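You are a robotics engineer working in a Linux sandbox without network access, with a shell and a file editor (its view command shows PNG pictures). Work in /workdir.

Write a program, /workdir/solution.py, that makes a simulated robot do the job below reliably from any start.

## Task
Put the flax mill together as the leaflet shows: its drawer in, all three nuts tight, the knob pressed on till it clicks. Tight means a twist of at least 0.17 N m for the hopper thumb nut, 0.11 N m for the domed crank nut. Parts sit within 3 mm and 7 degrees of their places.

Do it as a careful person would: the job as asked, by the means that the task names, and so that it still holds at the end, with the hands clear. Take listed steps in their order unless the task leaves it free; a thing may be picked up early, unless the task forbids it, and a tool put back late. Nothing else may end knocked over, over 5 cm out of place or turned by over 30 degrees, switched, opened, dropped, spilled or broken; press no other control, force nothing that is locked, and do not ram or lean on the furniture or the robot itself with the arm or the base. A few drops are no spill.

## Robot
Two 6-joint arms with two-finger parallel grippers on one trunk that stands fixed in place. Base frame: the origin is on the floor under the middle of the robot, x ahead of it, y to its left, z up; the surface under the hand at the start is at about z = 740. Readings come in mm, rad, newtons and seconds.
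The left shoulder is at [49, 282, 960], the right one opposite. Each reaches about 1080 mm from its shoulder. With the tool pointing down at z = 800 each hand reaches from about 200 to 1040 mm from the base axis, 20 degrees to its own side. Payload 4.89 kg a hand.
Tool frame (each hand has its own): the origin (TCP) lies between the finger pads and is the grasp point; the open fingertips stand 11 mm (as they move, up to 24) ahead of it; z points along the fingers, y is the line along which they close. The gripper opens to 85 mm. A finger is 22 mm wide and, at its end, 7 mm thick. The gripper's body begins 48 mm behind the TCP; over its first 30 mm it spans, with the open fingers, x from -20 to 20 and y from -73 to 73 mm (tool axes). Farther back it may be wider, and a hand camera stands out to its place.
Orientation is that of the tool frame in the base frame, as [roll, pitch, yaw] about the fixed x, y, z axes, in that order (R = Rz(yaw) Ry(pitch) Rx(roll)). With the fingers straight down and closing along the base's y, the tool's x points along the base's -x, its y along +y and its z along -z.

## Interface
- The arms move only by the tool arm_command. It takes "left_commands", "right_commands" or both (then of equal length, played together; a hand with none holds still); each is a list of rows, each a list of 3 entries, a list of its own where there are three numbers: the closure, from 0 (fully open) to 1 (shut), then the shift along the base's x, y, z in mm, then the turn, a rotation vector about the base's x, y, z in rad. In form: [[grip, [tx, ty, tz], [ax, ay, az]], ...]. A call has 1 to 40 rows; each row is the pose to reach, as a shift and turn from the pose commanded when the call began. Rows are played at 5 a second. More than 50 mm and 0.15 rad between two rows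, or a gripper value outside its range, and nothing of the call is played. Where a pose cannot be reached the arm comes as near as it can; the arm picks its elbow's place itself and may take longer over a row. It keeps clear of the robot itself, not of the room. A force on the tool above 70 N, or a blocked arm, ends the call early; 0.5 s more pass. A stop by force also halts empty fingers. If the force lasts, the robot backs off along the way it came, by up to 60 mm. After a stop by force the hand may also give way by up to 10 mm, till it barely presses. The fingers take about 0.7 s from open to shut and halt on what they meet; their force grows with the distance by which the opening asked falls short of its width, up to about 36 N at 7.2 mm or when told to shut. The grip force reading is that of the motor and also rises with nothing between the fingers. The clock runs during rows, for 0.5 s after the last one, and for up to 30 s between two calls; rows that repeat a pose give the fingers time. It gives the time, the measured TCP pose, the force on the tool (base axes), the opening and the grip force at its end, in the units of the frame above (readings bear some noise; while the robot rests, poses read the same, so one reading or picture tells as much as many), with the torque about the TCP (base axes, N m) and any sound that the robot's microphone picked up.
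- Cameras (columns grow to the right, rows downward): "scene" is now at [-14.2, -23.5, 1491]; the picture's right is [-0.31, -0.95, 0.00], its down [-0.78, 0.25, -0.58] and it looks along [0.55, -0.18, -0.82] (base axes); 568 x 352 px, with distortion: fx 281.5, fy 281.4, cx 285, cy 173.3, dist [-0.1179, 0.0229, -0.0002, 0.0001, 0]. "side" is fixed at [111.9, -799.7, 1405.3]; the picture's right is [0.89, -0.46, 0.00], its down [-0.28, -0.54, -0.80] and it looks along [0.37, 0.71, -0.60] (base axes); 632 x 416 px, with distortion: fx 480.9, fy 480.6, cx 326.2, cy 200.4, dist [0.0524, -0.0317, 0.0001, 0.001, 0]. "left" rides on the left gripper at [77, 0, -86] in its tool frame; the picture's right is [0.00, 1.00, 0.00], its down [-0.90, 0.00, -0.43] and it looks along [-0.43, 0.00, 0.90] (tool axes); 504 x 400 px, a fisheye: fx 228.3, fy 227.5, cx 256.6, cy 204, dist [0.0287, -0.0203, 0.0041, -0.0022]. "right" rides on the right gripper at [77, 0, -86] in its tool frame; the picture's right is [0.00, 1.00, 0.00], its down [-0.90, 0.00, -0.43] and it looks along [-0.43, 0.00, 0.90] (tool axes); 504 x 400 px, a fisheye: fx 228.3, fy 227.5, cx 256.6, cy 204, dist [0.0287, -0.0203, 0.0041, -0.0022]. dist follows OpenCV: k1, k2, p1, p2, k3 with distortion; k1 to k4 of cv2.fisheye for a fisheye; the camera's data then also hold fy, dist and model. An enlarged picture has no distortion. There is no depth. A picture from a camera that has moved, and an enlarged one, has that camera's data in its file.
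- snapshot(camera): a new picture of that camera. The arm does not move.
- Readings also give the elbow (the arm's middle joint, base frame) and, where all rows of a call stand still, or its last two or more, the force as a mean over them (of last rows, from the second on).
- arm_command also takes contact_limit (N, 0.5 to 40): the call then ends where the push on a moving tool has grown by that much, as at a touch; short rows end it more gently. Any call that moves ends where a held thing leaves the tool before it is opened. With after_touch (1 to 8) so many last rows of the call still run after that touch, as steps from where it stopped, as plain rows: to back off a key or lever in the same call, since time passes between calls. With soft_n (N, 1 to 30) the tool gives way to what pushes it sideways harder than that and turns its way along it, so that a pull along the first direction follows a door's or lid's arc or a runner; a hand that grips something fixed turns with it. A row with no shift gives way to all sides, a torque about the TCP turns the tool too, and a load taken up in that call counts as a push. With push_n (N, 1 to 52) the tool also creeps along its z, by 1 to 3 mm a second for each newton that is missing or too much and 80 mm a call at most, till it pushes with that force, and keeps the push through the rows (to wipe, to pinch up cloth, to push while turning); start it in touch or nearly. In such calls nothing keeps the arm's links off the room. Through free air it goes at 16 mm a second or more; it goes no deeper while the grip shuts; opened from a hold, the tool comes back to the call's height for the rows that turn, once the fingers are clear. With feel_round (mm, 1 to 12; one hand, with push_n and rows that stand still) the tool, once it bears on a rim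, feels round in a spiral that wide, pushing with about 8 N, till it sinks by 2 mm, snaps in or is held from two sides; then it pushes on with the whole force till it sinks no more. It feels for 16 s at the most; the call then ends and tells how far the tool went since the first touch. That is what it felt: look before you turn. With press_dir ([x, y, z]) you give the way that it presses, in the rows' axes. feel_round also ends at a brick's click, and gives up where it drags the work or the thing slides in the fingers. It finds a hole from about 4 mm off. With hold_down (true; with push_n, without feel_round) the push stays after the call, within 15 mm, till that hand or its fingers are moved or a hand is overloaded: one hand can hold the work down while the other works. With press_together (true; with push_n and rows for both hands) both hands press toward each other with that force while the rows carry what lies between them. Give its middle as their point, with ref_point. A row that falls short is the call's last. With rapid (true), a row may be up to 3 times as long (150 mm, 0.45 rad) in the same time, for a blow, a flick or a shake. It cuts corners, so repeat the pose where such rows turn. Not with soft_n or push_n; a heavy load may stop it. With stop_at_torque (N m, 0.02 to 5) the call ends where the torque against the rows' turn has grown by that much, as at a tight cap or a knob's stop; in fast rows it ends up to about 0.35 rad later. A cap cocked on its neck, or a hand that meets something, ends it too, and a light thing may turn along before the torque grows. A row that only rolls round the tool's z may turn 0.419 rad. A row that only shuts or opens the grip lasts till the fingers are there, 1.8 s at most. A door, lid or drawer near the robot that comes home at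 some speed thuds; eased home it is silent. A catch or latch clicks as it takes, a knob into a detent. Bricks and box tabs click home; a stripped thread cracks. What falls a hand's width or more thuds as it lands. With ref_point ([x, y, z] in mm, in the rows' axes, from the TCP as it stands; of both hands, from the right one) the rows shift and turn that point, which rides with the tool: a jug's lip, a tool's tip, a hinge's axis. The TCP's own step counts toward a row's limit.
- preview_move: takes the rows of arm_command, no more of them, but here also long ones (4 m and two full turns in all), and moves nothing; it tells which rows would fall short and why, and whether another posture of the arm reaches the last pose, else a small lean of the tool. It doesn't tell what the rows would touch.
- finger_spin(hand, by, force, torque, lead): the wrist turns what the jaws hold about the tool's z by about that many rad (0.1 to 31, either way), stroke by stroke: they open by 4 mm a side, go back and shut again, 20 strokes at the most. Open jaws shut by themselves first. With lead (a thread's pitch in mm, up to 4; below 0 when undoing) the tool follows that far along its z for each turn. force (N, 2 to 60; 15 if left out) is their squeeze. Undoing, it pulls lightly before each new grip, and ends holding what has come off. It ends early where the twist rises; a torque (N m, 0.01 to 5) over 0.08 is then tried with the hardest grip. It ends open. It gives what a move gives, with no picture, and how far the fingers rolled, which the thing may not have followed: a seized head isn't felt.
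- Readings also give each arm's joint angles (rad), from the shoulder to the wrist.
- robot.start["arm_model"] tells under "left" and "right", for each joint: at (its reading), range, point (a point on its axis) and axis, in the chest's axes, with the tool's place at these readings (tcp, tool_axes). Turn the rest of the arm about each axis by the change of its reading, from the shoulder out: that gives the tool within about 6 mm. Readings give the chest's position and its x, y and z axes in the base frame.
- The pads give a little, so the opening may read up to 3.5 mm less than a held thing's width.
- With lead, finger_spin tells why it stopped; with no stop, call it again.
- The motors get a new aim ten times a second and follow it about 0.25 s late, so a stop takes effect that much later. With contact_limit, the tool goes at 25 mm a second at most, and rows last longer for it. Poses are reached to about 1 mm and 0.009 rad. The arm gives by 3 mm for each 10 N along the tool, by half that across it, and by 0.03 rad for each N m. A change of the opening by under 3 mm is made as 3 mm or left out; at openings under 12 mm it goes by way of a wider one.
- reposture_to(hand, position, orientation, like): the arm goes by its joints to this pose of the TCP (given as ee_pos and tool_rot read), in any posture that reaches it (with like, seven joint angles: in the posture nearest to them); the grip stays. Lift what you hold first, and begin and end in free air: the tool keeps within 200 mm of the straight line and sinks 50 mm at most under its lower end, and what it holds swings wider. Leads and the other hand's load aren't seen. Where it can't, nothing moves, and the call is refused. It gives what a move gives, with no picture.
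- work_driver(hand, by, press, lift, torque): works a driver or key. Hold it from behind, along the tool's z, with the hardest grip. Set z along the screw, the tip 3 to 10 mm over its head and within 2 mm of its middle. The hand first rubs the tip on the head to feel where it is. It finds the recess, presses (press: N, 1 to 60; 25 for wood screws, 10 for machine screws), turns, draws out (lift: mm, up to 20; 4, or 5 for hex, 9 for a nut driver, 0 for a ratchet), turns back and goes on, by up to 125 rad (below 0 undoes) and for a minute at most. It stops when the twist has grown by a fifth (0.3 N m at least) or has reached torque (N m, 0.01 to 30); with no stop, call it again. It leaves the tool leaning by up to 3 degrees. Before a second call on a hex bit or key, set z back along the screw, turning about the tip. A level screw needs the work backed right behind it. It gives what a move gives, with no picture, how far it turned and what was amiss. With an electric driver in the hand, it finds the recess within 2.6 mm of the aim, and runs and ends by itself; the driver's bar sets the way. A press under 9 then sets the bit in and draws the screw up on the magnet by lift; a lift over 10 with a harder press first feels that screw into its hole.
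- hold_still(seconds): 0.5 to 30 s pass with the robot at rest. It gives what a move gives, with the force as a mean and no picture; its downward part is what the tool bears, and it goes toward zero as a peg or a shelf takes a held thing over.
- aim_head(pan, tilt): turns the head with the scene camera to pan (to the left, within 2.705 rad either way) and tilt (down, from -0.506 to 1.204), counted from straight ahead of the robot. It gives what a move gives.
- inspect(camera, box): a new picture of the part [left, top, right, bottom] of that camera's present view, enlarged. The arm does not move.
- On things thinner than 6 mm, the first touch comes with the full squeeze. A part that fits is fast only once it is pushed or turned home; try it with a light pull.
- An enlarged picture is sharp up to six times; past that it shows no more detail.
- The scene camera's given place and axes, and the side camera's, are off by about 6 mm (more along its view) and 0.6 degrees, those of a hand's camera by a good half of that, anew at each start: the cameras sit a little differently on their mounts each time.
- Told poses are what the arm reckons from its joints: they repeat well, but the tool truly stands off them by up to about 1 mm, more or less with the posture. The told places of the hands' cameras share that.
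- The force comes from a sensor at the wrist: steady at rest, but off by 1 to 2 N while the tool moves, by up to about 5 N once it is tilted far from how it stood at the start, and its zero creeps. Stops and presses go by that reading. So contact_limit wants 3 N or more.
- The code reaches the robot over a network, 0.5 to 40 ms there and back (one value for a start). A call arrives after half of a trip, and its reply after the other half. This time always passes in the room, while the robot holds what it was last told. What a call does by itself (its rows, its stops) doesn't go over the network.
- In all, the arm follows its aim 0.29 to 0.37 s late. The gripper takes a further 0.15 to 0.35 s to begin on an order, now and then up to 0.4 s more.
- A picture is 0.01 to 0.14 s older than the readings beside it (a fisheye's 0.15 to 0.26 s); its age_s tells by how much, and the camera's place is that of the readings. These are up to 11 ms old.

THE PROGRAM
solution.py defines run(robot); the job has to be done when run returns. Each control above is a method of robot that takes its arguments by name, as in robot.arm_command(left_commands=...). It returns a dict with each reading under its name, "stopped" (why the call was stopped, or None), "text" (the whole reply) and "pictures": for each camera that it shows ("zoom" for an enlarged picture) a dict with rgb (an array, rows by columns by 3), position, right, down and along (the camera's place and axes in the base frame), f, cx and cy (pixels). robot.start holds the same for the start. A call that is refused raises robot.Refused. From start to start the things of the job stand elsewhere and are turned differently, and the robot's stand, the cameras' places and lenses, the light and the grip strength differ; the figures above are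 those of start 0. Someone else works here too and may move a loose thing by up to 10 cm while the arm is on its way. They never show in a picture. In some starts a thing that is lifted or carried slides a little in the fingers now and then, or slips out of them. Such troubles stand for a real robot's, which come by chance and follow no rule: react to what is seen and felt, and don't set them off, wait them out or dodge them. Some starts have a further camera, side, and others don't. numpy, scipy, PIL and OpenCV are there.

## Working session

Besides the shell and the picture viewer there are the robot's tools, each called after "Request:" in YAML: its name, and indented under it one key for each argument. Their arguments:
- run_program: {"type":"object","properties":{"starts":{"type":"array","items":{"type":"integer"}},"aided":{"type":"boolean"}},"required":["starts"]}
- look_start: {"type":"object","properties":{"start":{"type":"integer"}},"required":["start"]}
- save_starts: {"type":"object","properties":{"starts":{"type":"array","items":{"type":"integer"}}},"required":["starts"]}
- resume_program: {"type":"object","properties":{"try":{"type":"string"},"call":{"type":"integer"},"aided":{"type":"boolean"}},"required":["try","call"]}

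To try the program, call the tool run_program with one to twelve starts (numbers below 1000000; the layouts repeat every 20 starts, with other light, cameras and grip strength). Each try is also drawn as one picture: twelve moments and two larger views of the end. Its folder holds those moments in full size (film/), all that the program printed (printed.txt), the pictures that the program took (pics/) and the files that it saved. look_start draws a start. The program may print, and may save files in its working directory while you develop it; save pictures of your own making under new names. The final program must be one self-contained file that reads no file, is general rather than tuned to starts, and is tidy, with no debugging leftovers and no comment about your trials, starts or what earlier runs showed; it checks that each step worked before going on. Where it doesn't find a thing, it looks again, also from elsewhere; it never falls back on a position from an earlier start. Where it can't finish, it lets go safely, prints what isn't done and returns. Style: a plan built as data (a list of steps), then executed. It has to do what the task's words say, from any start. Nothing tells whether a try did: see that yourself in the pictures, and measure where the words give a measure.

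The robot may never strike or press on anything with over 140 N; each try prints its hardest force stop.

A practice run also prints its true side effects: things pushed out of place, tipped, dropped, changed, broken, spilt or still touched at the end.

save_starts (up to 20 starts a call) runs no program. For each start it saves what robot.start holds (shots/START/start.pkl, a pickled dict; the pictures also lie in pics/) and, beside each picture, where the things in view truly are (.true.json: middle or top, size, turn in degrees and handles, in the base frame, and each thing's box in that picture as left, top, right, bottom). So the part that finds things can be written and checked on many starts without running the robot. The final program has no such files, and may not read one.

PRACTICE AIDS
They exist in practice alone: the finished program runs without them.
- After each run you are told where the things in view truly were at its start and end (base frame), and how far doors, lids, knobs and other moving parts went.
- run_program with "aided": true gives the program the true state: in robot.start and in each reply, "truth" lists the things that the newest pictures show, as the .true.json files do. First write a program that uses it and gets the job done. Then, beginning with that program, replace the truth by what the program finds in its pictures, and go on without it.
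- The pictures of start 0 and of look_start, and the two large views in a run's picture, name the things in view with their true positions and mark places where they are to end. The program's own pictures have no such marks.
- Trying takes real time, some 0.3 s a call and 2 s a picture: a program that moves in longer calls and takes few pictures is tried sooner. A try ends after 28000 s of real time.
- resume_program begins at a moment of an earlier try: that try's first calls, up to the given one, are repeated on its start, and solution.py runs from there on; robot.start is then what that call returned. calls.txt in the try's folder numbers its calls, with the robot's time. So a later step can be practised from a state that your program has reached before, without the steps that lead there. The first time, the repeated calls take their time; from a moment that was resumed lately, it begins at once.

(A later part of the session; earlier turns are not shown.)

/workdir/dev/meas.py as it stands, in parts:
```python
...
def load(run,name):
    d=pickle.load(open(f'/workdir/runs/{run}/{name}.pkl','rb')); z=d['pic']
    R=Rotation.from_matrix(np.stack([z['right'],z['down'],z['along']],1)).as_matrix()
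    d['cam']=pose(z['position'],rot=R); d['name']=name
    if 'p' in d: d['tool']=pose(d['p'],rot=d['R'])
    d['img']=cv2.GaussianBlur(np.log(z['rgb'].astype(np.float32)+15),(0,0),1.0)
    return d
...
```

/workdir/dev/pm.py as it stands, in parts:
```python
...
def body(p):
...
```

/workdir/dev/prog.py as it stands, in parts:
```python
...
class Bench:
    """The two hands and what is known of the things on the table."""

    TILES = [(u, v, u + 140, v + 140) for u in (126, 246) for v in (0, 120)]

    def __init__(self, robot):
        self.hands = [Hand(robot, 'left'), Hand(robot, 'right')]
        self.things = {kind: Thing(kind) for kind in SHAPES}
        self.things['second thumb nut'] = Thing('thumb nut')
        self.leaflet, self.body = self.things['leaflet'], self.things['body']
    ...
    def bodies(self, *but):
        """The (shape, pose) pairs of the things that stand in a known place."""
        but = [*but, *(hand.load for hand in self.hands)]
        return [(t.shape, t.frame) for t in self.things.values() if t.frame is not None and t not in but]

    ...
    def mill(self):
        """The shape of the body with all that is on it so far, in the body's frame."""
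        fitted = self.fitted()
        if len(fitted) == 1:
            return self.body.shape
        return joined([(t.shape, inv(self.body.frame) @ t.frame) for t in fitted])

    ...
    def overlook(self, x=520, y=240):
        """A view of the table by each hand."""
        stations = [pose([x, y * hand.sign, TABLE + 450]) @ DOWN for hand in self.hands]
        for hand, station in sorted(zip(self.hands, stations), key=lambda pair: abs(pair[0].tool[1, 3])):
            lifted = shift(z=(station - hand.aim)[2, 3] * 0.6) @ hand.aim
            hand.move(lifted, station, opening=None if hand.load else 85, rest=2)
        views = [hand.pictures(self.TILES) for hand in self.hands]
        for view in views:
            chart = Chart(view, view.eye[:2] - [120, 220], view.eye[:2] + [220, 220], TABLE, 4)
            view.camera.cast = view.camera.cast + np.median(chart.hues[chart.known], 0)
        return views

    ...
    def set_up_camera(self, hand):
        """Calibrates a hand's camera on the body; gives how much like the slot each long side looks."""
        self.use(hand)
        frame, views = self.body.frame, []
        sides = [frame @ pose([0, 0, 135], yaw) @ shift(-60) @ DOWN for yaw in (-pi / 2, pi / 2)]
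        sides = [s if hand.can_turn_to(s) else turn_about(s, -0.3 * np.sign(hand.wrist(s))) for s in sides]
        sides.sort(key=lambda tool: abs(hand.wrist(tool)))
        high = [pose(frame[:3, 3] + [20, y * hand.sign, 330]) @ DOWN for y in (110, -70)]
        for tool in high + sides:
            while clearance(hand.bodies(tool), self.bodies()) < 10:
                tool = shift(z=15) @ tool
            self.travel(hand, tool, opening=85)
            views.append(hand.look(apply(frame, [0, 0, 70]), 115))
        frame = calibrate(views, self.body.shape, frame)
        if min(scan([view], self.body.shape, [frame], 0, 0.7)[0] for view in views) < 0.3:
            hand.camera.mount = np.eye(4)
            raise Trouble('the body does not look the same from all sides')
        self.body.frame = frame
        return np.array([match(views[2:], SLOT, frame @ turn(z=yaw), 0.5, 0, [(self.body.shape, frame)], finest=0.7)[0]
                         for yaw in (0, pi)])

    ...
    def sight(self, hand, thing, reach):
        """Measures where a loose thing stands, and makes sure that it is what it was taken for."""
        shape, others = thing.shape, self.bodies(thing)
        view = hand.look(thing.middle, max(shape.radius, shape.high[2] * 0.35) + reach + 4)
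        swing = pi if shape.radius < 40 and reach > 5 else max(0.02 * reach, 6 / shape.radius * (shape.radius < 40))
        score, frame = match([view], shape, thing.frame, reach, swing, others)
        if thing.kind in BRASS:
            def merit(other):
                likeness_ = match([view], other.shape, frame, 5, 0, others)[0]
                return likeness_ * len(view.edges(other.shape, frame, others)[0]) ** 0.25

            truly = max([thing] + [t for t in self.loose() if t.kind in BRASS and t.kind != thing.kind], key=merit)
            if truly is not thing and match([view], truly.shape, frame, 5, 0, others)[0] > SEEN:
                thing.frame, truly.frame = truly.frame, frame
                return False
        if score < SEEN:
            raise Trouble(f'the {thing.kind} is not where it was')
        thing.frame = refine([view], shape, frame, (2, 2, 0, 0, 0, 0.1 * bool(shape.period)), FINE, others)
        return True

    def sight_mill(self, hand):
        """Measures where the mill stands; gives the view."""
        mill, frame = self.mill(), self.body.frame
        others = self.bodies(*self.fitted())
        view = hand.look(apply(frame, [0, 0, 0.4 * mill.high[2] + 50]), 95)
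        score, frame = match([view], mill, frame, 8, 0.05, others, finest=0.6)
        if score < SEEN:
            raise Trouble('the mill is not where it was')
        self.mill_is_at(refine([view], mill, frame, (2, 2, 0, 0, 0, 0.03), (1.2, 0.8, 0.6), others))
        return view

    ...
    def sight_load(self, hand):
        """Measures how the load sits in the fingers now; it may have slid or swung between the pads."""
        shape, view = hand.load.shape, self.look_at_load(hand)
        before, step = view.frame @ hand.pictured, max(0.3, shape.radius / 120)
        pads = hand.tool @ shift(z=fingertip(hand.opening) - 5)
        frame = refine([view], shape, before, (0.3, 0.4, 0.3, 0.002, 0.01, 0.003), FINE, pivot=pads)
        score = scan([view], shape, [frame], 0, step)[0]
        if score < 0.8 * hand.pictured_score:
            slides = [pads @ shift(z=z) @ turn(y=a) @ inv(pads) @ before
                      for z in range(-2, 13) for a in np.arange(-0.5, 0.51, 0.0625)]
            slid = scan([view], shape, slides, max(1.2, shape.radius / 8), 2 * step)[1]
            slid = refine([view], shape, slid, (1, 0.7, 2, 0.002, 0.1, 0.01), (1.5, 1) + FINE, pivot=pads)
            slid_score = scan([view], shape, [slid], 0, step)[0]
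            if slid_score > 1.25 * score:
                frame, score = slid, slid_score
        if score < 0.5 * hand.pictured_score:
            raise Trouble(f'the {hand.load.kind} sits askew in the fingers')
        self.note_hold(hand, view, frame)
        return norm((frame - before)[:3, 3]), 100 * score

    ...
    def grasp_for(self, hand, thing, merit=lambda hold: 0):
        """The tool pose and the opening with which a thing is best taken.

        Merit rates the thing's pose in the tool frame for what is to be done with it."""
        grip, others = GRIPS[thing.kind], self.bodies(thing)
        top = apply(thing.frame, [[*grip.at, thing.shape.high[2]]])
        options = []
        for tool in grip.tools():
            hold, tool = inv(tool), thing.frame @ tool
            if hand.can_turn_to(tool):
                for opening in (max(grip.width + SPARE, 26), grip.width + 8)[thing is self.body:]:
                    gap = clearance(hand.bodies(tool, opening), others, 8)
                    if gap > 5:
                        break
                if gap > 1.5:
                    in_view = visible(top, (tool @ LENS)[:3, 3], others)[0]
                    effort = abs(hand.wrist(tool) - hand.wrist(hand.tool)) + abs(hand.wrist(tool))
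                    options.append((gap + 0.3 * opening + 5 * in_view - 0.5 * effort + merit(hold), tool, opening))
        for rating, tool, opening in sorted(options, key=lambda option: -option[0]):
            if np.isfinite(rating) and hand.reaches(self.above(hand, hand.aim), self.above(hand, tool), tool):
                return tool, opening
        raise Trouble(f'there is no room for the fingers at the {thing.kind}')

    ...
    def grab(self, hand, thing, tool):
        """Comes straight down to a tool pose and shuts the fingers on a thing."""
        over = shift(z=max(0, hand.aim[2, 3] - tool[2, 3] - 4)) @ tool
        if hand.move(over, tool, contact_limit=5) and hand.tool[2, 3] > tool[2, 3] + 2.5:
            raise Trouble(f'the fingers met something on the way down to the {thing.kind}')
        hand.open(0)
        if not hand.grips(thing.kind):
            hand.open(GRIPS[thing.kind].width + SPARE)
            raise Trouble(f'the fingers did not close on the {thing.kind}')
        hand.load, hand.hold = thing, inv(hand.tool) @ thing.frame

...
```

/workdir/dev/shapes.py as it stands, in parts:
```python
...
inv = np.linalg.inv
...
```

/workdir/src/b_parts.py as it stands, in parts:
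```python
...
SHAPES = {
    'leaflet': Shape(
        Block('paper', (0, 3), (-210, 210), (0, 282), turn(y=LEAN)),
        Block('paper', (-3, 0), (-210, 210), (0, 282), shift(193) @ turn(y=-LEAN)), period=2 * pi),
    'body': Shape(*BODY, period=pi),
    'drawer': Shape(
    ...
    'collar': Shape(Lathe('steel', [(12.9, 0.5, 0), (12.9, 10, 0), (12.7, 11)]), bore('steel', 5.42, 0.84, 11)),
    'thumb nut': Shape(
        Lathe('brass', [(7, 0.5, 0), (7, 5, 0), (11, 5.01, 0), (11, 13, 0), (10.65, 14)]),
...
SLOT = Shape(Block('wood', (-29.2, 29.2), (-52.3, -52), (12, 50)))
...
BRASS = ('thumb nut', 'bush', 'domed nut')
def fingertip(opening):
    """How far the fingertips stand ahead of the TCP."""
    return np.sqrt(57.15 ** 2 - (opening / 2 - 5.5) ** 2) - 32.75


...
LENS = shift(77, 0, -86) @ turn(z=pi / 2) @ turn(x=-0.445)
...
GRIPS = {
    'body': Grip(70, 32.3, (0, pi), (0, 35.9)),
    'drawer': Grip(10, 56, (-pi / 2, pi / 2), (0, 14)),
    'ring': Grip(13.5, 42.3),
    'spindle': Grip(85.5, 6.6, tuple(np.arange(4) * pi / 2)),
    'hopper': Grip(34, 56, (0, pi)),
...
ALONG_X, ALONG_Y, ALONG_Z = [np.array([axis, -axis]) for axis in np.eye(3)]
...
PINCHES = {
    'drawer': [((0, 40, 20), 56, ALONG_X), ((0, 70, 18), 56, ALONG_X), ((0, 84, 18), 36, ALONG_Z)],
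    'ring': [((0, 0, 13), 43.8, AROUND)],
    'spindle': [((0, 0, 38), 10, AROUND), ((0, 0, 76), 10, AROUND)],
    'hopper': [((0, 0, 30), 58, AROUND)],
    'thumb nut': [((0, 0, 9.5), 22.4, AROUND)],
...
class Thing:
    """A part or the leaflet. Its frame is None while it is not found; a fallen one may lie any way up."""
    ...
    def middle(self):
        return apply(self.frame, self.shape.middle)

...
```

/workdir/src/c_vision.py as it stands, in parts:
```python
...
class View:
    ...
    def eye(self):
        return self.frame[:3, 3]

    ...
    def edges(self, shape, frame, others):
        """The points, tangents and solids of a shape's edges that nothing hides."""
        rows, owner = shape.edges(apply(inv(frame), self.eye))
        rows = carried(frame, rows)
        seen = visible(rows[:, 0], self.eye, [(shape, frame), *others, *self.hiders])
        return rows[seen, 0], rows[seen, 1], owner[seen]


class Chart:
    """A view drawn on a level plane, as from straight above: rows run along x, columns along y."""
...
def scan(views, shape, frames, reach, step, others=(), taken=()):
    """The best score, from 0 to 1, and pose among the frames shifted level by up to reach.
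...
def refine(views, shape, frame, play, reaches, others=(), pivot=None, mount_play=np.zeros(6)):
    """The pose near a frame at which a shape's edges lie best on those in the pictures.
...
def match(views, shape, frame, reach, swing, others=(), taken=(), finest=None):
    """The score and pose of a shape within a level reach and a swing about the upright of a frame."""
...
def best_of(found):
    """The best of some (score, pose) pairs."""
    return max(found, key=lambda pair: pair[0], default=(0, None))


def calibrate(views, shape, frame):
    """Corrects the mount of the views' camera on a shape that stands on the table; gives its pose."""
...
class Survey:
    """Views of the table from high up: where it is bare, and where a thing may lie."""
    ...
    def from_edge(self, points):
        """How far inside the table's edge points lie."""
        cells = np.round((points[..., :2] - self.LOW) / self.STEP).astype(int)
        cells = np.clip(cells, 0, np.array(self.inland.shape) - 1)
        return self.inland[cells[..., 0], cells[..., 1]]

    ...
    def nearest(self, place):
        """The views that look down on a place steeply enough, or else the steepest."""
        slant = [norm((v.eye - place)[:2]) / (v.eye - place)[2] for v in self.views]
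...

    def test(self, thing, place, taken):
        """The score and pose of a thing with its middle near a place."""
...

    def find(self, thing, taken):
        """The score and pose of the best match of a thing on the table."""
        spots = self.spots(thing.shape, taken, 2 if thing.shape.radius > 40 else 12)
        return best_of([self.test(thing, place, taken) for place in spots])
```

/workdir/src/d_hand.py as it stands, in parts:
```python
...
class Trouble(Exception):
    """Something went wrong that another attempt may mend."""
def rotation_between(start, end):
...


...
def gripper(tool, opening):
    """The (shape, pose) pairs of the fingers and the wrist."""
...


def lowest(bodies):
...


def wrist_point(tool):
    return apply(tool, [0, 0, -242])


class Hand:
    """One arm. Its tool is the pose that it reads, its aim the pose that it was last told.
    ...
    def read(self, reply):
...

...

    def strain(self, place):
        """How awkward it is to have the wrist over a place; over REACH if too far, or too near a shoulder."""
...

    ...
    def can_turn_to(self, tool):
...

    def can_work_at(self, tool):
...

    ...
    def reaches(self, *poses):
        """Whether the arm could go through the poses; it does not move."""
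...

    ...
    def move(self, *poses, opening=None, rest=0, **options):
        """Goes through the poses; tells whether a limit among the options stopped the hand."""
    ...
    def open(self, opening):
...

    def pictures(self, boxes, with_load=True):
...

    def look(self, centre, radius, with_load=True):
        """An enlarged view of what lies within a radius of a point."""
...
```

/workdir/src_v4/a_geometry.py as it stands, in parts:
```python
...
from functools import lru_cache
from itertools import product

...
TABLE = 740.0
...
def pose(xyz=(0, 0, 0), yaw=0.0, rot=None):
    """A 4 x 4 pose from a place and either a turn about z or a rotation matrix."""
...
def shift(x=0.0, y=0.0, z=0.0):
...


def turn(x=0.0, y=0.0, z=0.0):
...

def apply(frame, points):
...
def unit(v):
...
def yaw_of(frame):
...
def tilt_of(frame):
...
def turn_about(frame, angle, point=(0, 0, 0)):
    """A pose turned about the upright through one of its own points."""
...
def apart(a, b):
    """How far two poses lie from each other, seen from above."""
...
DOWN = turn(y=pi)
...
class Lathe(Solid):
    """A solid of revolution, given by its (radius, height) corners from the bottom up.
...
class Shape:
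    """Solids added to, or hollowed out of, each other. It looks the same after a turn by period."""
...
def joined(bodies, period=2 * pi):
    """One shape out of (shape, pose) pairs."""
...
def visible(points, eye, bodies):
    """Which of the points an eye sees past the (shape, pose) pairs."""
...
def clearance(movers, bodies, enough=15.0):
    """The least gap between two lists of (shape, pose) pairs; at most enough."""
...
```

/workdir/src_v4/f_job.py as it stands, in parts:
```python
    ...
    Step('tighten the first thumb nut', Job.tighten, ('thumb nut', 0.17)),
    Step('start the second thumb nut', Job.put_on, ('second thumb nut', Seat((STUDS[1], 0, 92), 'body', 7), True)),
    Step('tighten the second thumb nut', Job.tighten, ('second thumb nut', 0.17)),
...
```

```bash
cd /workdir; python3 - <<'E'
def sub(f,a,b):
    s=open(f).read(); assert s.count(a)==1,(f,a,s.count(a)); open(f,'w').write(s.replace(a,b))
sub('src/b_parts.py',"""    'drawer': [((0, 40, 20), 56, ALONG_X), ((0, 70, 18), 56, ALONG_X), ((0, 84, 18), 36, ALONG_Z)],""",
"""    'drawer': [((0, 40, 20), 56, ALONG_X), ((0, 16, 18), 56, ALONG_X),
               ((24, 45, 18), 36, ALONG_Z), ((-24, 45, 18), 36, ALONG_Z)],""")
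sub('src/a_geometry.py','from itertools import product','from itertools import islice, product, takewhile')
s=open('src/c_vision.py').read()
a=s.index("    def find(self, thing, taken):")
s=s[:a].rstrip()+'\n'
open('src/c_vision.py','w').write(s)
E
cat > src/e_bench.py <<'E'


# ---------------------------------------------------------------- finding, fetching and carrying

FOUND, SEEN = 0.2, 0.25
FINE = (0.8, 0.5, 0.4, 0.3)


def opening_for(width):
    return max(width + 14, 26)


def resting(shape, hold, width):
    """The tool pose that sets a held shape on the table at the origin, as upright as the hand can."""
    x, _, z = hold[:3, 2] if abs(hold[1, 2]) < 0.9 else -hold[:3, 1]
    for pitch in np.linspace(np.clip(np.arctan2(x, -z), -1.15, 1.15), 0, 14):
        tool = DOWN @ turn(y=pitch)
        tool = shift(*-apply(tool @ hold, shape.middle)[:2], TABLE - lowest([(shape, tool @ hold)])) @ tool
        tips, wrist = (lowest([body]) - TABLE for body in gripper(tool, width))
        if tips > -1.5 and wrist > 6:
            break
    return shift(z=max(0, 1 - tips)) @ tool


def pinches(thing):
    """The ways to close level fingers on a thing as it lies: merit, tool pose and the width there."""
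    pitches = np.r_[0, np.outer([0.25, 0.5, 0.65, 0.8, 0.95, 1.1], [1, -1]).ravel()]
    for point, width, lines in PINCHES[thing.kind]:
        level = [line for line in lines @ thing.frame[:3, :3].T if abs(line[2]) < 0.25]
        for (x, y, _), pitch, depth, aside in product(level, pitches, (6, 2), (0, -7, 7)):
            tool = pose(apply(thing.frame, point), np.arctan2(-x, y)) @ DOWN @ turn(y=pitch)
            tool = tool @ shift(aside, 0, depth - fingertip(width))
            tips, wrist = (lowest([body]) - TABLE for body in gripper(tool, width))
            if tips > 1.2 and wrist > 6:
                hold = inv(tool) @ thing.frame
                rest = resting(thing.shape, hold, width)
                left_over = tilt_of(rest @ hold) + 0.02 * (lowest([(thing.shape, rest @ hold)]) - TABLE)
                leaning = pitch ** 2 + tilt_of(rest @ DOWN) ** 2
                yield 0.2 * depth - 0.15 * abs(aside) - 2 * leaning - 20 * left_over, tool, width


class Bench:
    """The two hands and what is known of the things on the table."""

    TILES = [(u, v, u + 140, v + 140) for u in (126, 246) for v in (0, 120)]

    def __init__(self, robot):
        self.hands = [Hand(robot, 'left'), Hand(robot, 'right')]
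        self.things = {kind: Thing(kind) for kind in SHAPES}
        self.things['second thumb nut'] = Thing('thumb nut')
        self.leaflet, self.body = self.things['leaflet'], self.things['body']
        self.body.fitted = True
        self.survey, self.missed = None, []

    def bodies(self, *but):
        """The (shape, pose) pairs of the things that stand in a known place."""
        but = [*but, *(hand.load for hand in self.hands)]
        return [(t.shape, t.frame) for t in self.things.values() if t.frame is not None and t not in but]

    def leaflet_bodies(self):
        return self.bodies(*self.loose(), *self.fitted())

    def loose(self):
        held = [hand.load for hand in self.hands]
        return [t for t in self.things.values() if not t.fitted and t is not self.leaflet and t not in held]

    def fitted(self):
        return [t for t in self.things.values() if t.fitted]

    def mill(self):
        """The shape of the body with all that is on it so far, in the body's frame."""
        fitted = self.fitted()
        if len(fitted) == 1:
            return self.body.shape
        return joined([(t.shape, inv(self.body.frame) @ t.frame) for t in fitted])

    def mill_is_at(self, frame):
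        change = frame @ inv(self.body.frame)
        for thing in self.fitted():
            thing.frame = change @ thing.frame

    def other(self, hand):
        return self.hands[hand is self.hands[0]]

    def hand_for(self, *places):
        return min(self.hands, key=lambda hand: max(hand.strain(p) for p in places))

    # ---- moving

    def over_loose(self):
        """A height that clears the loose parts wherever they are."""
        return TABLE + 18 + max([25] + [t.shape.high[2] for t in self.loose()])

    def over_all(self):
        return max([self.over_loose()] + [t.top + 15 for t in self.fitted() if t.frame is not None])

    def above(self, hand, tool):
        return hand.lifted(tool, self.over_all())

    def route(self, hand, goal):
        """The corners of a way up, across and down to a goal. A load stays low while the way is free."""
        def across(start, end, height):
            ends = hand.lifted(start, height), hand.lifted(end, height)
            lack = max(0, height - min(lowest(hand.bodies(tool)) for tool in hand.way(*ends)))
            return [shift(z=lack) @ tool for tool in (ends[0], *hand.way(*ends))]

        def is_free(tool, obstacles, margin):
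            return clearance(hand.bodies(tool), obstacles, margin) >= margin

        corners = [hand.aim]
        if hand.load:
            way = across(hand.aim, shift(z=TABLE - goal[2, 3]) @ goal, self.over_loose())
            free = list(takewhile(lambda tool: is_free(tool, self.bodies(*self.loose()), 25), way))
            corners += free[:1] + free[-1:]
        if apart(corners[-1], goal) > 1 or norm(rotation_between(corners[-1], goal)) > 0.02:
            for extra in range(0, 241, 30):
                way = [shift(z=extra) @ tool for tool in across(corners[-1], goal, self.over_all())]
                if all(is_free(tool, self.leaflet_bodies(), 10) for tool in way[1:-1]):
                    break
            corners += [way[0], way[-1]]
        return [b for a, b in zip(corners, corners[1:]) if min(norm(b - a), norm(b - goal)) > 0.5] + [goal]

    def travel(self, hand, goal, opening=None, rest=2):
        hand.move(*self.route(hand, goal), opening=opening, rest=rest)

    def first_reached(self, hand, tools):
        """The first of a few tool poses that the arm can get to, or None."""
        return next((tool for tool in islice(tools, 6) if hand.reaches(*self.route(hand, tool))), None)

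    def park(self, hand):
        place = pose([400, 500 * hand.sign, TABLE + 350]) @ DOWN
        if apart(hand.tool, place) > 20:
            self.travel(hand, place, rest=0)

    def use(self, hand):
        self.park(self.other(hand))
        return hand

    # ---- surveying

    def overlook(self, x=520, y=240):
        """A view of the table by each hand."""
        for hand in sorted(self.hands, key=lambda hand: hand.sign * hand.tool[1, 3]):
            station = pose([x, y * hand.sign, TABLE + 450]) @ DOWN
            lifted = shift(z=(station - hand.aim)[2, 3] * 0.6) @ hand.aim
            hand.move(lifted, station, opening=None if hand.load else 85, rest=2)
        views = [hand.pictures(self.TILES) for hand in self.hands]
        for view in views:
            chart = Chart(view, view.eye[:2] - [120, 220], view.eye[:2] + [220, 220], TABLE, 4)
            view.camera.cast = view.camera.cast + np.median(chart.hues[chart.known], 0)
        return views

    def find_mill(self, views):
        self.survey = Survey(views)
        score, frame = match(views, self.leaflet.shape, shift(700, 0, TABLE), 250, 0.45, finest=2.5)
        self.leaflet.frame = frame if score > 0.15 else None
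        taken = self.leaflet_bodies()
        if self.body.frame is None:
            spots = self.survey.spots(self.body.shape, taken, 2)
            score, frame = best_of([self.survey.test(self.body, spot, taken) for spot in spots])
            self.body.frame = frame if score > FOUND else None
        else:
            score, frame = match(views, self.mill(), self.body.frame, 12, 0.1, taken=taken, finest=1.0)
            if score < SEEN:
                score, frame = match(views, self.mill(), self.body.frame, 120, 1.5, taken=taken, finest=1.0)
            if score > FOUND:
                self.mill_is_at(frame)
        return score > FOUND

    def find_among(self, things, spots):
        """Shares some spots out among things. A spot where a close look missed a thing counts for less."""
        def merit(thing, score, frame):
            place = apply(frame, thing.shape.middle)
            return score * 0.6 ** sum(kind == thing.kind and norm(place - p) < 20 for kind, p in self.missed)

        tried = [[self.survey.test(thing, spot, self.bodies()) for spot in spots] for thing in things]
        merits = np.array([[merit(thing, *found) for found in row] for thing, row in zip(things, tried)])
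        for k, j in zip(*linear_sum_assignment(merits.reshape(len(things), len(spots)), maximize=True)):
            things[k].frame = tried[k][j][1] if tried[k][j][0] > FOUND else None

    def find_parts(self):
        """Finds the loose parts that are not where they were known to be, the large ones first."""
        for thing in self.loose():
            if thing.frame is not None:
                views, others = self.survey.nearest(thing.middle), self.bodies(thing)
                if match(views, thing.shape, thing.frame, 4, 0.05, others)[0] < SEEN:
                    thing.frame = None
        missing = [t for t in self.loose() if t.frame is None]
        for thing in missing:
            if thing.kind not in BRASS:
                most = 2 if thing.shape.radius > 40 else 12
                self.find_among([thing], self.survey.spots(thing.shape, self.bodies(), most))
        brass = [t for t in missing if t.kind in BRASS]
        if brass:
            self.find_among(brass, self.survey.spots(SHAPES['bush'], self.bodies(), len(brass) + 2))
        return [t for t in missing if t.frame is None]

    def look_round(self, views=None):
        """Looks where everything is; from further places, and for fallen parts, if something is missing."""
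        views = views or self.overlook() + self.overlook(660, 150)
        for station in ((420, 430), (720, 430), None):
            missing = self.find_parts() if self.find_mill(views) else [self.body]
            if not missing or not station:
                return
            for thing in missing:
                thing.fallen = not thing.fitted
            views = views + self.overlook(*station)

    def miss(self, thing):
        """Forgets the place of a thing that a close look does not show there."""
        self.missed.append((thing.kind, thing.middle))
        thing.frame, thing.fallen = None, True
        return Trouble(f'the {thing.kind} is not where it was')

    def set_up_camera(self, hand):
        """Calibrates a hand's camera on the body; gives how much like the slot each long side looks."""
        self.use(hand)
        frame, views = self.body.frame, []
        sides = [frame @ pose([0, 0, 135], yaw) @ shift(-60) @ DOWN for yaw in (-pi / 2, pi / 2)]
        sides = [s if hand.can_turn_to(s) else turn_about(s, -0.3 * np.sign(hand.wrist(s))) for s in sides]
        sides.sort(key=lambda tool: abs(hand.wrist(tool)))
        high = [pose(frame[:3, 3] + [20, y * hand.sign, 330]) @ DOWN for y in (110, -70)]
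        for tool in high + sides:
            self.travel(hand, self.cleared(hand, self.workable(hand, tool)), opening=85)
            views.append(hand.look(apply(frame, [0, 0, 70]), 115))
        frame = calibrate(views, self.body.shape, frame)
        if min(scan([view], self.body.shape, [frame], 0, 0.7)[0] for view in views) < 0.3:
            hand.camera.mount = np.eye(4)
            raise Trouble('the body does not look the same from all sides')
        self.body.frame = frame
        return np.array([match(views[2:], SLOT, frame @ turn(z=yaw), 0.5, 0, [(self.body.shape, frame)], finest=0.7)[0]
                         for yaw in (0, pi)])

    def workable(self, hand, tool):
        """A pose drawn toward the middle of the table till the arm can stand there."""
        while hand.strain(wrist_point(tool)) > hand.REACH:
            tool = shift(*10 * unit([600, 0] - tool[:2, 3])) @ tool
        return tool

    def cleared(self, hand, tool):
        """A pose raised till the hand is well clear of everything."""
        while clearance(hand.bodies(tool) + gripper(tool, 85), self.bodies()) < 10:
            tool = shift(z=15) @ tool
        return tool

    # ---- looking closely

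    def vantage(self, hand, thing, eyes=()):
        """A pose with a good view of a thing, from another side than the eyes had."""
        def merit(tool):
            ray = (tool @ LENS)[:3, 3] - thing.middle
            seen = visible(apply(thing.frame, thing.shape.points[::7]), thing.middle + ray, self.bodies(thing))
            news = sum(min(norm(unit(ray) - unit(eye - thing.middle)), 0.6) for eye in eyes)
            return 10 * seen.mean() + 8 * news - norm(ray) / 50 - 0.3 * abs(hand.wrist(tool) - hand.wrist(hand.tool))

        tools = [self.workable(hand, pose(thing.middle, k * pi / 6) @ DOWN) for k in range(12)]
        tools = [self.cleared(hand, hand.lifted(t, self.over_loose() + 25)) for t in tools if hand.can_turn_to(t)]
        ahead = [t for t in tools if apply(inv(t), thing.middle)[0] > -40] or tools
        return max(ahead, key=merit)

    def examine(self, thing):
        """Looks at a loose thing from two sides, to tell just where and which way up it lies."""
        hand = self.use(min(self.hands, key=lambda hand: norm(thing.middle[:2] - hand.base)))
        size, others, views, found = norm(thing.shape.high - thing.shape.low) / 2, self.bodies(thing), [], []
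        reach = 16 + 0.6 * size * thing.fallen
        for _ in range(2):
            self.travel(hand, self.vantage(hand, thing, [view.eye for view in views]), 85)
            views.append(hand.look(thing.middle, size + reach))
        for shape, laid in thing.postures:
            score, frame = match(views, shape, shift(*(thing.middle - shape.middle)[:2], TABLE), reach, pi, others)
            frame = refine(views, shape, frame, (2, 2, 0, 0, 0, 0.1 * bool(shape.period)), FINE, others)
            found.append((score, frame @ laid))
        score, frame = best_of(found)
        if score < SEEN:
            raise self.miss(thing)
        thing.frame = frame
        thing.fallen = not thing.upright
        return found

    def sight(self, hand, thing, reach):
        """Measures where an upright thing stands, and makes sure that it is what it was taken for."""
        shape, others = thing.shape, self.bodies(thing)
        view = hand.look(thing.middle, max(shape.radius, shape.high[2] * 0.35) + reach + 4)
        swing = pi if shape.radius < 40 and reach > 5 else max(0.02 * reach, 6 / shape.radius * (shape.radius < 40))
        score, frame = match([view], shape, thing.frame, reach, swing, others)
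        if thing.kind in BRASS:
            def merit(other):
                fit = match([view], other.shape, frame, 5, 0, others)[0]
                return fit * len(view.edges(other.shape, frame, others)[0]) ** 0.25

            truly = max([thing] + [t for t in self.loose() if t.kind in BRASS and t.kind != thing.kind], key=merit)
            if truly is not thing and match([view], truly.shape, frame, 5, 0, others)[0] > SEEN:
                thing.frame, truly.frame = truly.frame, frame
                thing.fallen, truly.fallen = truly.fallen, False
                return False
        if score < SEEN:
            raise self.miss(thing)
        thing.frame = refine([view], shape, frame, (2, 2, 0, 0, 0, 0.1 * bool(shape.period)), FINE, others)
        return True

    def sight_mill(self, hand):
        """Measures where the mill stands; gives the view."""
        mill, frame = self.mill(), self.body.frame
        others = self.bodies(*self.fitted())
        view = hand.look(apply(frame, [0, 0, 0.4 * mill.high[2] + 50]), 95)
        score, frame = match([view], mill, frame, 8, 0.05, others, finest=0.6)
        if score < FOUND:
            raise Trouble('the mill is not where it was')
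        self.mill_is_at(refine([view], mill, frame, (2, 2, 0, 0, 0, 0.03), (1.2, 0.8, 0.6), others))
        return view

    def look_at_load(self, hand):
        shape = hand.load.shape
        return hand.look(hand.load.middle, max(shape.radius, shape.high[2] * 0.4) + 12, with_load=False)

    def note_hold(self, hand, view, frame):
        hand.load.frame, hand.hold, hand.pictured = frame, inv(hand.tool) @ frame, inv(view.frame) @ frame

    def sight_load(self, hand):
        """Measures how the load sits in the fingers now; it may have slid or swung between the pads."""
        shape, view = hand.load.shape, self.look_at_load(hand)
        before, step = view.frame @ hand.pictured, max(0.3, shape.radius / 120)
        pads = hand.tool @ shift(z=fingertip(hand.opening) - 5)
        frame = refine([view], shape, before, (0.3, 0.4, 0.3, 0.002, 0.01, 0.003), FINE, pivot=pads)
        score = scan([view], shape, [frame], 0, step)[0]
        if score < 0.8 * hand.pictured_score:
            slides = [pads @ shift(z=z) @ turn(y=a) @ inv(pads) @ before
                      for z in range(-2, 13) for a in np.arange(-0.5, 0.51, 0.0625)]
            slid = scan([view], shape, slides, max(1.2, shape.radius / 8), 2 * step)[1]
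            slid = refine([view], shape, slid, (1, 0.7, 2, 0.002, 0.1, 0.01), (1.5, 1) + FINE, pivot=pads)
            slid_score = scan([view], shape, [slid], 0, step)[0]
            if slid_score > 1.25 * score:
                frame, score = slid, slid_score
        if score < 0.5 * hand.pictured_score:
            raise Trouble(f'the {hand.load.kind} sits askew in the fingers')
        self.note_hold(hand, view, frame)
        return norm((frame - before)[:3, 3]), 100 * score

    # ---- taking and leaving

    def grasp_for(self, hand, thing, merit=lambda hold: 0, grip=None):
        """The tool pose and the opening with which an upright thing is best taken from above, or None.

        Merit rates the thing's pose in the tool frame for what is to be done with it."""
        grip, others = grip or GRIPS[thing.kind], self.bodies(thing)
        top = apply(thing.frame, [[*grip.at, thing.shape.high[2]]])
        options = []
        for tool in grip.tools():
            hold, tool = inv(tool), thing.frame @ tool
            if hand.can_work_at(tool):
                for opening in (opening_for(grip.width), grip.width + 8)[thing is self.body:]:
                    gap = clearance(gripper(tool, opening), others, 8)
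                    if gap > 5:
                        break
                if gap > 1.5:
                    in_view = visible(top, (tool @ LENS)[:3, 3], others)[0]
                    effort = abs(hand.wrist(tool) - hand.wrist(hand.tool)) + abs(hand.wrist(tool))
                    options.append((gap + 0.3 * opening + 5 * in_view - 0.5 * effort + merit(hold), tool, opening))
        options = sorted((option for option in options if np.isfinite(option[0])), key=lambda option: -option[0])
        best = self.first_reached(hand, (option[1] for option in options))
        return next(((tool, opening) for _, tool, opening in options if tool is best), None)

    def pick(self, hand, thing, merit):
        """Takes an upright thing from above, after two looks; tells whether it could be taken so."""
        for reach in (16, 5):
            grasp = self.grasp_for(hand, thing, merit)
            if not grasp:
                self.move_aside(thing)
                return False
            tool, opening = grasp
            hover = shift(z=thing.top + 8 - tool[2, 3] + fingertip(opening)) @ tool
            far = self.cleared(hand, self.workable(hand, self.above(hand, hover) @ shift(-20)))
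            self.travel(hand, far if reach > 5 else hover, opening)
            if not self.sight(hand, thing, reach):
                return False
        if not thing.shape.period:
            thing.frame = pose(thing.frame[:3, 3], yaw_of(hand.tool))
        grip = GRIPS[thing.kind]
        self.grab(hand, thing, min((thing.frame @ t for t in grip.tools()), key=lambda t: norm((t - tool)[:3, :3])))
        view = self.look_at_load(hand)
        frame = match([view], thing.shape, thing.frame, 3, 0.3 if thing.shape.radius < 20 else 0.04)[1]
        frame = refine([view], thing.shape, frame, (2, 2, 0, 0, 0, 0.05 * bool(thing.shape.period)), FINE)
        self.note_hold(hand, view, frame)
        hand.pictured_score = scan([view], thing.shape, [frame], 0, max(0.3, thing.shape.radius / 120))[0]
        return True

    def grab(self, hand, thing, tool, width=None, slack=3.5):
        """Comes straight down to a tool pose and shuts the fingers on a thing."""
        width = width or GRIPS[thing.kind].width
        over = shift(z=max(0, hand.aim[2, 3] - tool[2, 3] - 4)) @ tool
        if hand.move(over, tool, contact_limit=5) and hand.tool[2, 3] > tool[2, 3] + 2.5:
            thing.fallen = not thing.fitted
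            raise Trouble(f'the fingers met something on the way down to the {thing.kind}')
        hand.open(0)
        if not -slack < hand.opening - width < slack:
            hand.open(opening_for(max(width, hand.opening)))
            thing.fallen = not thing.fitted
            raise Trouble(f'the fingers did not close on the {thing.kind}')
        hand.load, hand.load_width, hand.hold = thing, hand.opening, inv(hand.tool) @ thing.frame

    def release(self, hand, spare=10):
        hand.open(max(hand.opening + spare, 20))

    def keep_clear(self):
        """The (shape, pose) pairs of the room that loose things must stay out of."""
        return []

    def move_aside(self, thing):
        """Takes a thing however it can be had, and puts it down in the open, as upright as can be.

        A fallen thing that turns out to stand upright is left where it is."""
        was_fallen = thing.fallen
        self.examine(thing)
        if was_fallen and not thing.fallen:
            return
        ways = sorted(pinches(thing), key=lambda way: -way[0])
        hands = sorted(self.hands, key=lambda hand: norm(thing.middle[:2] - hand.base))
        for margin, hand in product((5, 1.5), hands):
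            widths = {id(tool): width for _, tool, width in ways}
            roomy = (tool for merit, tool, width in ways if (margin < 5 or merit > ways[0][0] - 4)
                     and hand.can_work_at(tool) and self.has_room(thing, tool, opening_for(width), margin))
            tool = self.first_reached(self.use(hand), roomy)
            if tool is not None:
                self.travel(hand, shift(z=thing.top + 30 - tool[2, 3]) @ tool, opening_for(widths[id(tool)]))
                self.grab(hand, thing, tool, widths[id(tool)], 12 if thing.kind == 'ring' else 5)
                return self.put_down(hand)
        raise Trouble(f'there is no room for the fingers at the {thing.kind}')

    def has_room(self, thing, tool, opening, margin):
        hand = gripper(tool, opening)
        return (clearance(hand, self.bodies(thing), margin) >= margin
                and clearance(hand, [(thing.shape, thing.frame)], 1) >= 1)

    def free_spots(self, hand):
        """Tool poses that set the load on the bare table, the nearest first, where it can be had again."""
        thing, rest = hand.load, resting(hand.load.shape, hand.hold, hand.opening)
        r = thing.shape.radius + 25 + (0 if tilt_of(rest @ hand.hold) < 0.1 else 25)
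        halo = Shape(Lathe('', [(r, 0), (r, 40), (max(r, 55), 41), (max(r, 70), 140)]))
        places = np.array([(x, y, TABLE) for x in range(280, 760, 20) for y in range(-500, 501, 20)], float)
        places = places[self.survey.from_edge(places) > r + 30]
        obstacles = self.bodies() + self.keep_clear()
        for place in sorted(places, key=lambda p: norm(p[:2] - thing.middle[:2])):
            taker = self.hand_for(place, self.body.middle)
            handy = max(taker.strain(place), hand.strain(place)) < hand.REACH - 150
            if handy and clearance([(halo, shift(*place))], obstacles, 3) > 2:
                tools = [pose([*place[:2], 0], k * pi / 4) @ rest for k in range(8)]
                for tool in sorted(tools, key=lambda tool: abs(abs(hand.wrist(tool)) - pi / 2)
                                   + 0.2 * abs(hand.wrist(tool) - hand.wrist(hand.tool))):
                    if hand.can_work_at(tool) and clearance(gripper(tool, hand.opening + 14), self.bodies()) > 10:
                        yield tool
                        break

    def put_down(self, hand):
        tool = self.first_reached(hand, self.free_spots(hand))
        if tool is None:
            raise Trouble(f'there is no room to put the {hand.load.kind} down')
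        self.travel(hand, shift(z=16) @ tool, rest=0)
        hand.move(shift(z=-10) @ tool, contact_limit=4)
        thing = hand.load
        self.release(hand, 14)
        thing.frame = shift(z=TABLE + 0.3 - lowest([(thing.shape, thing.frame)])) @ thing.frame
        hand.move(self.above(hand, hand.aim))
E
```

```text
(no output)
```

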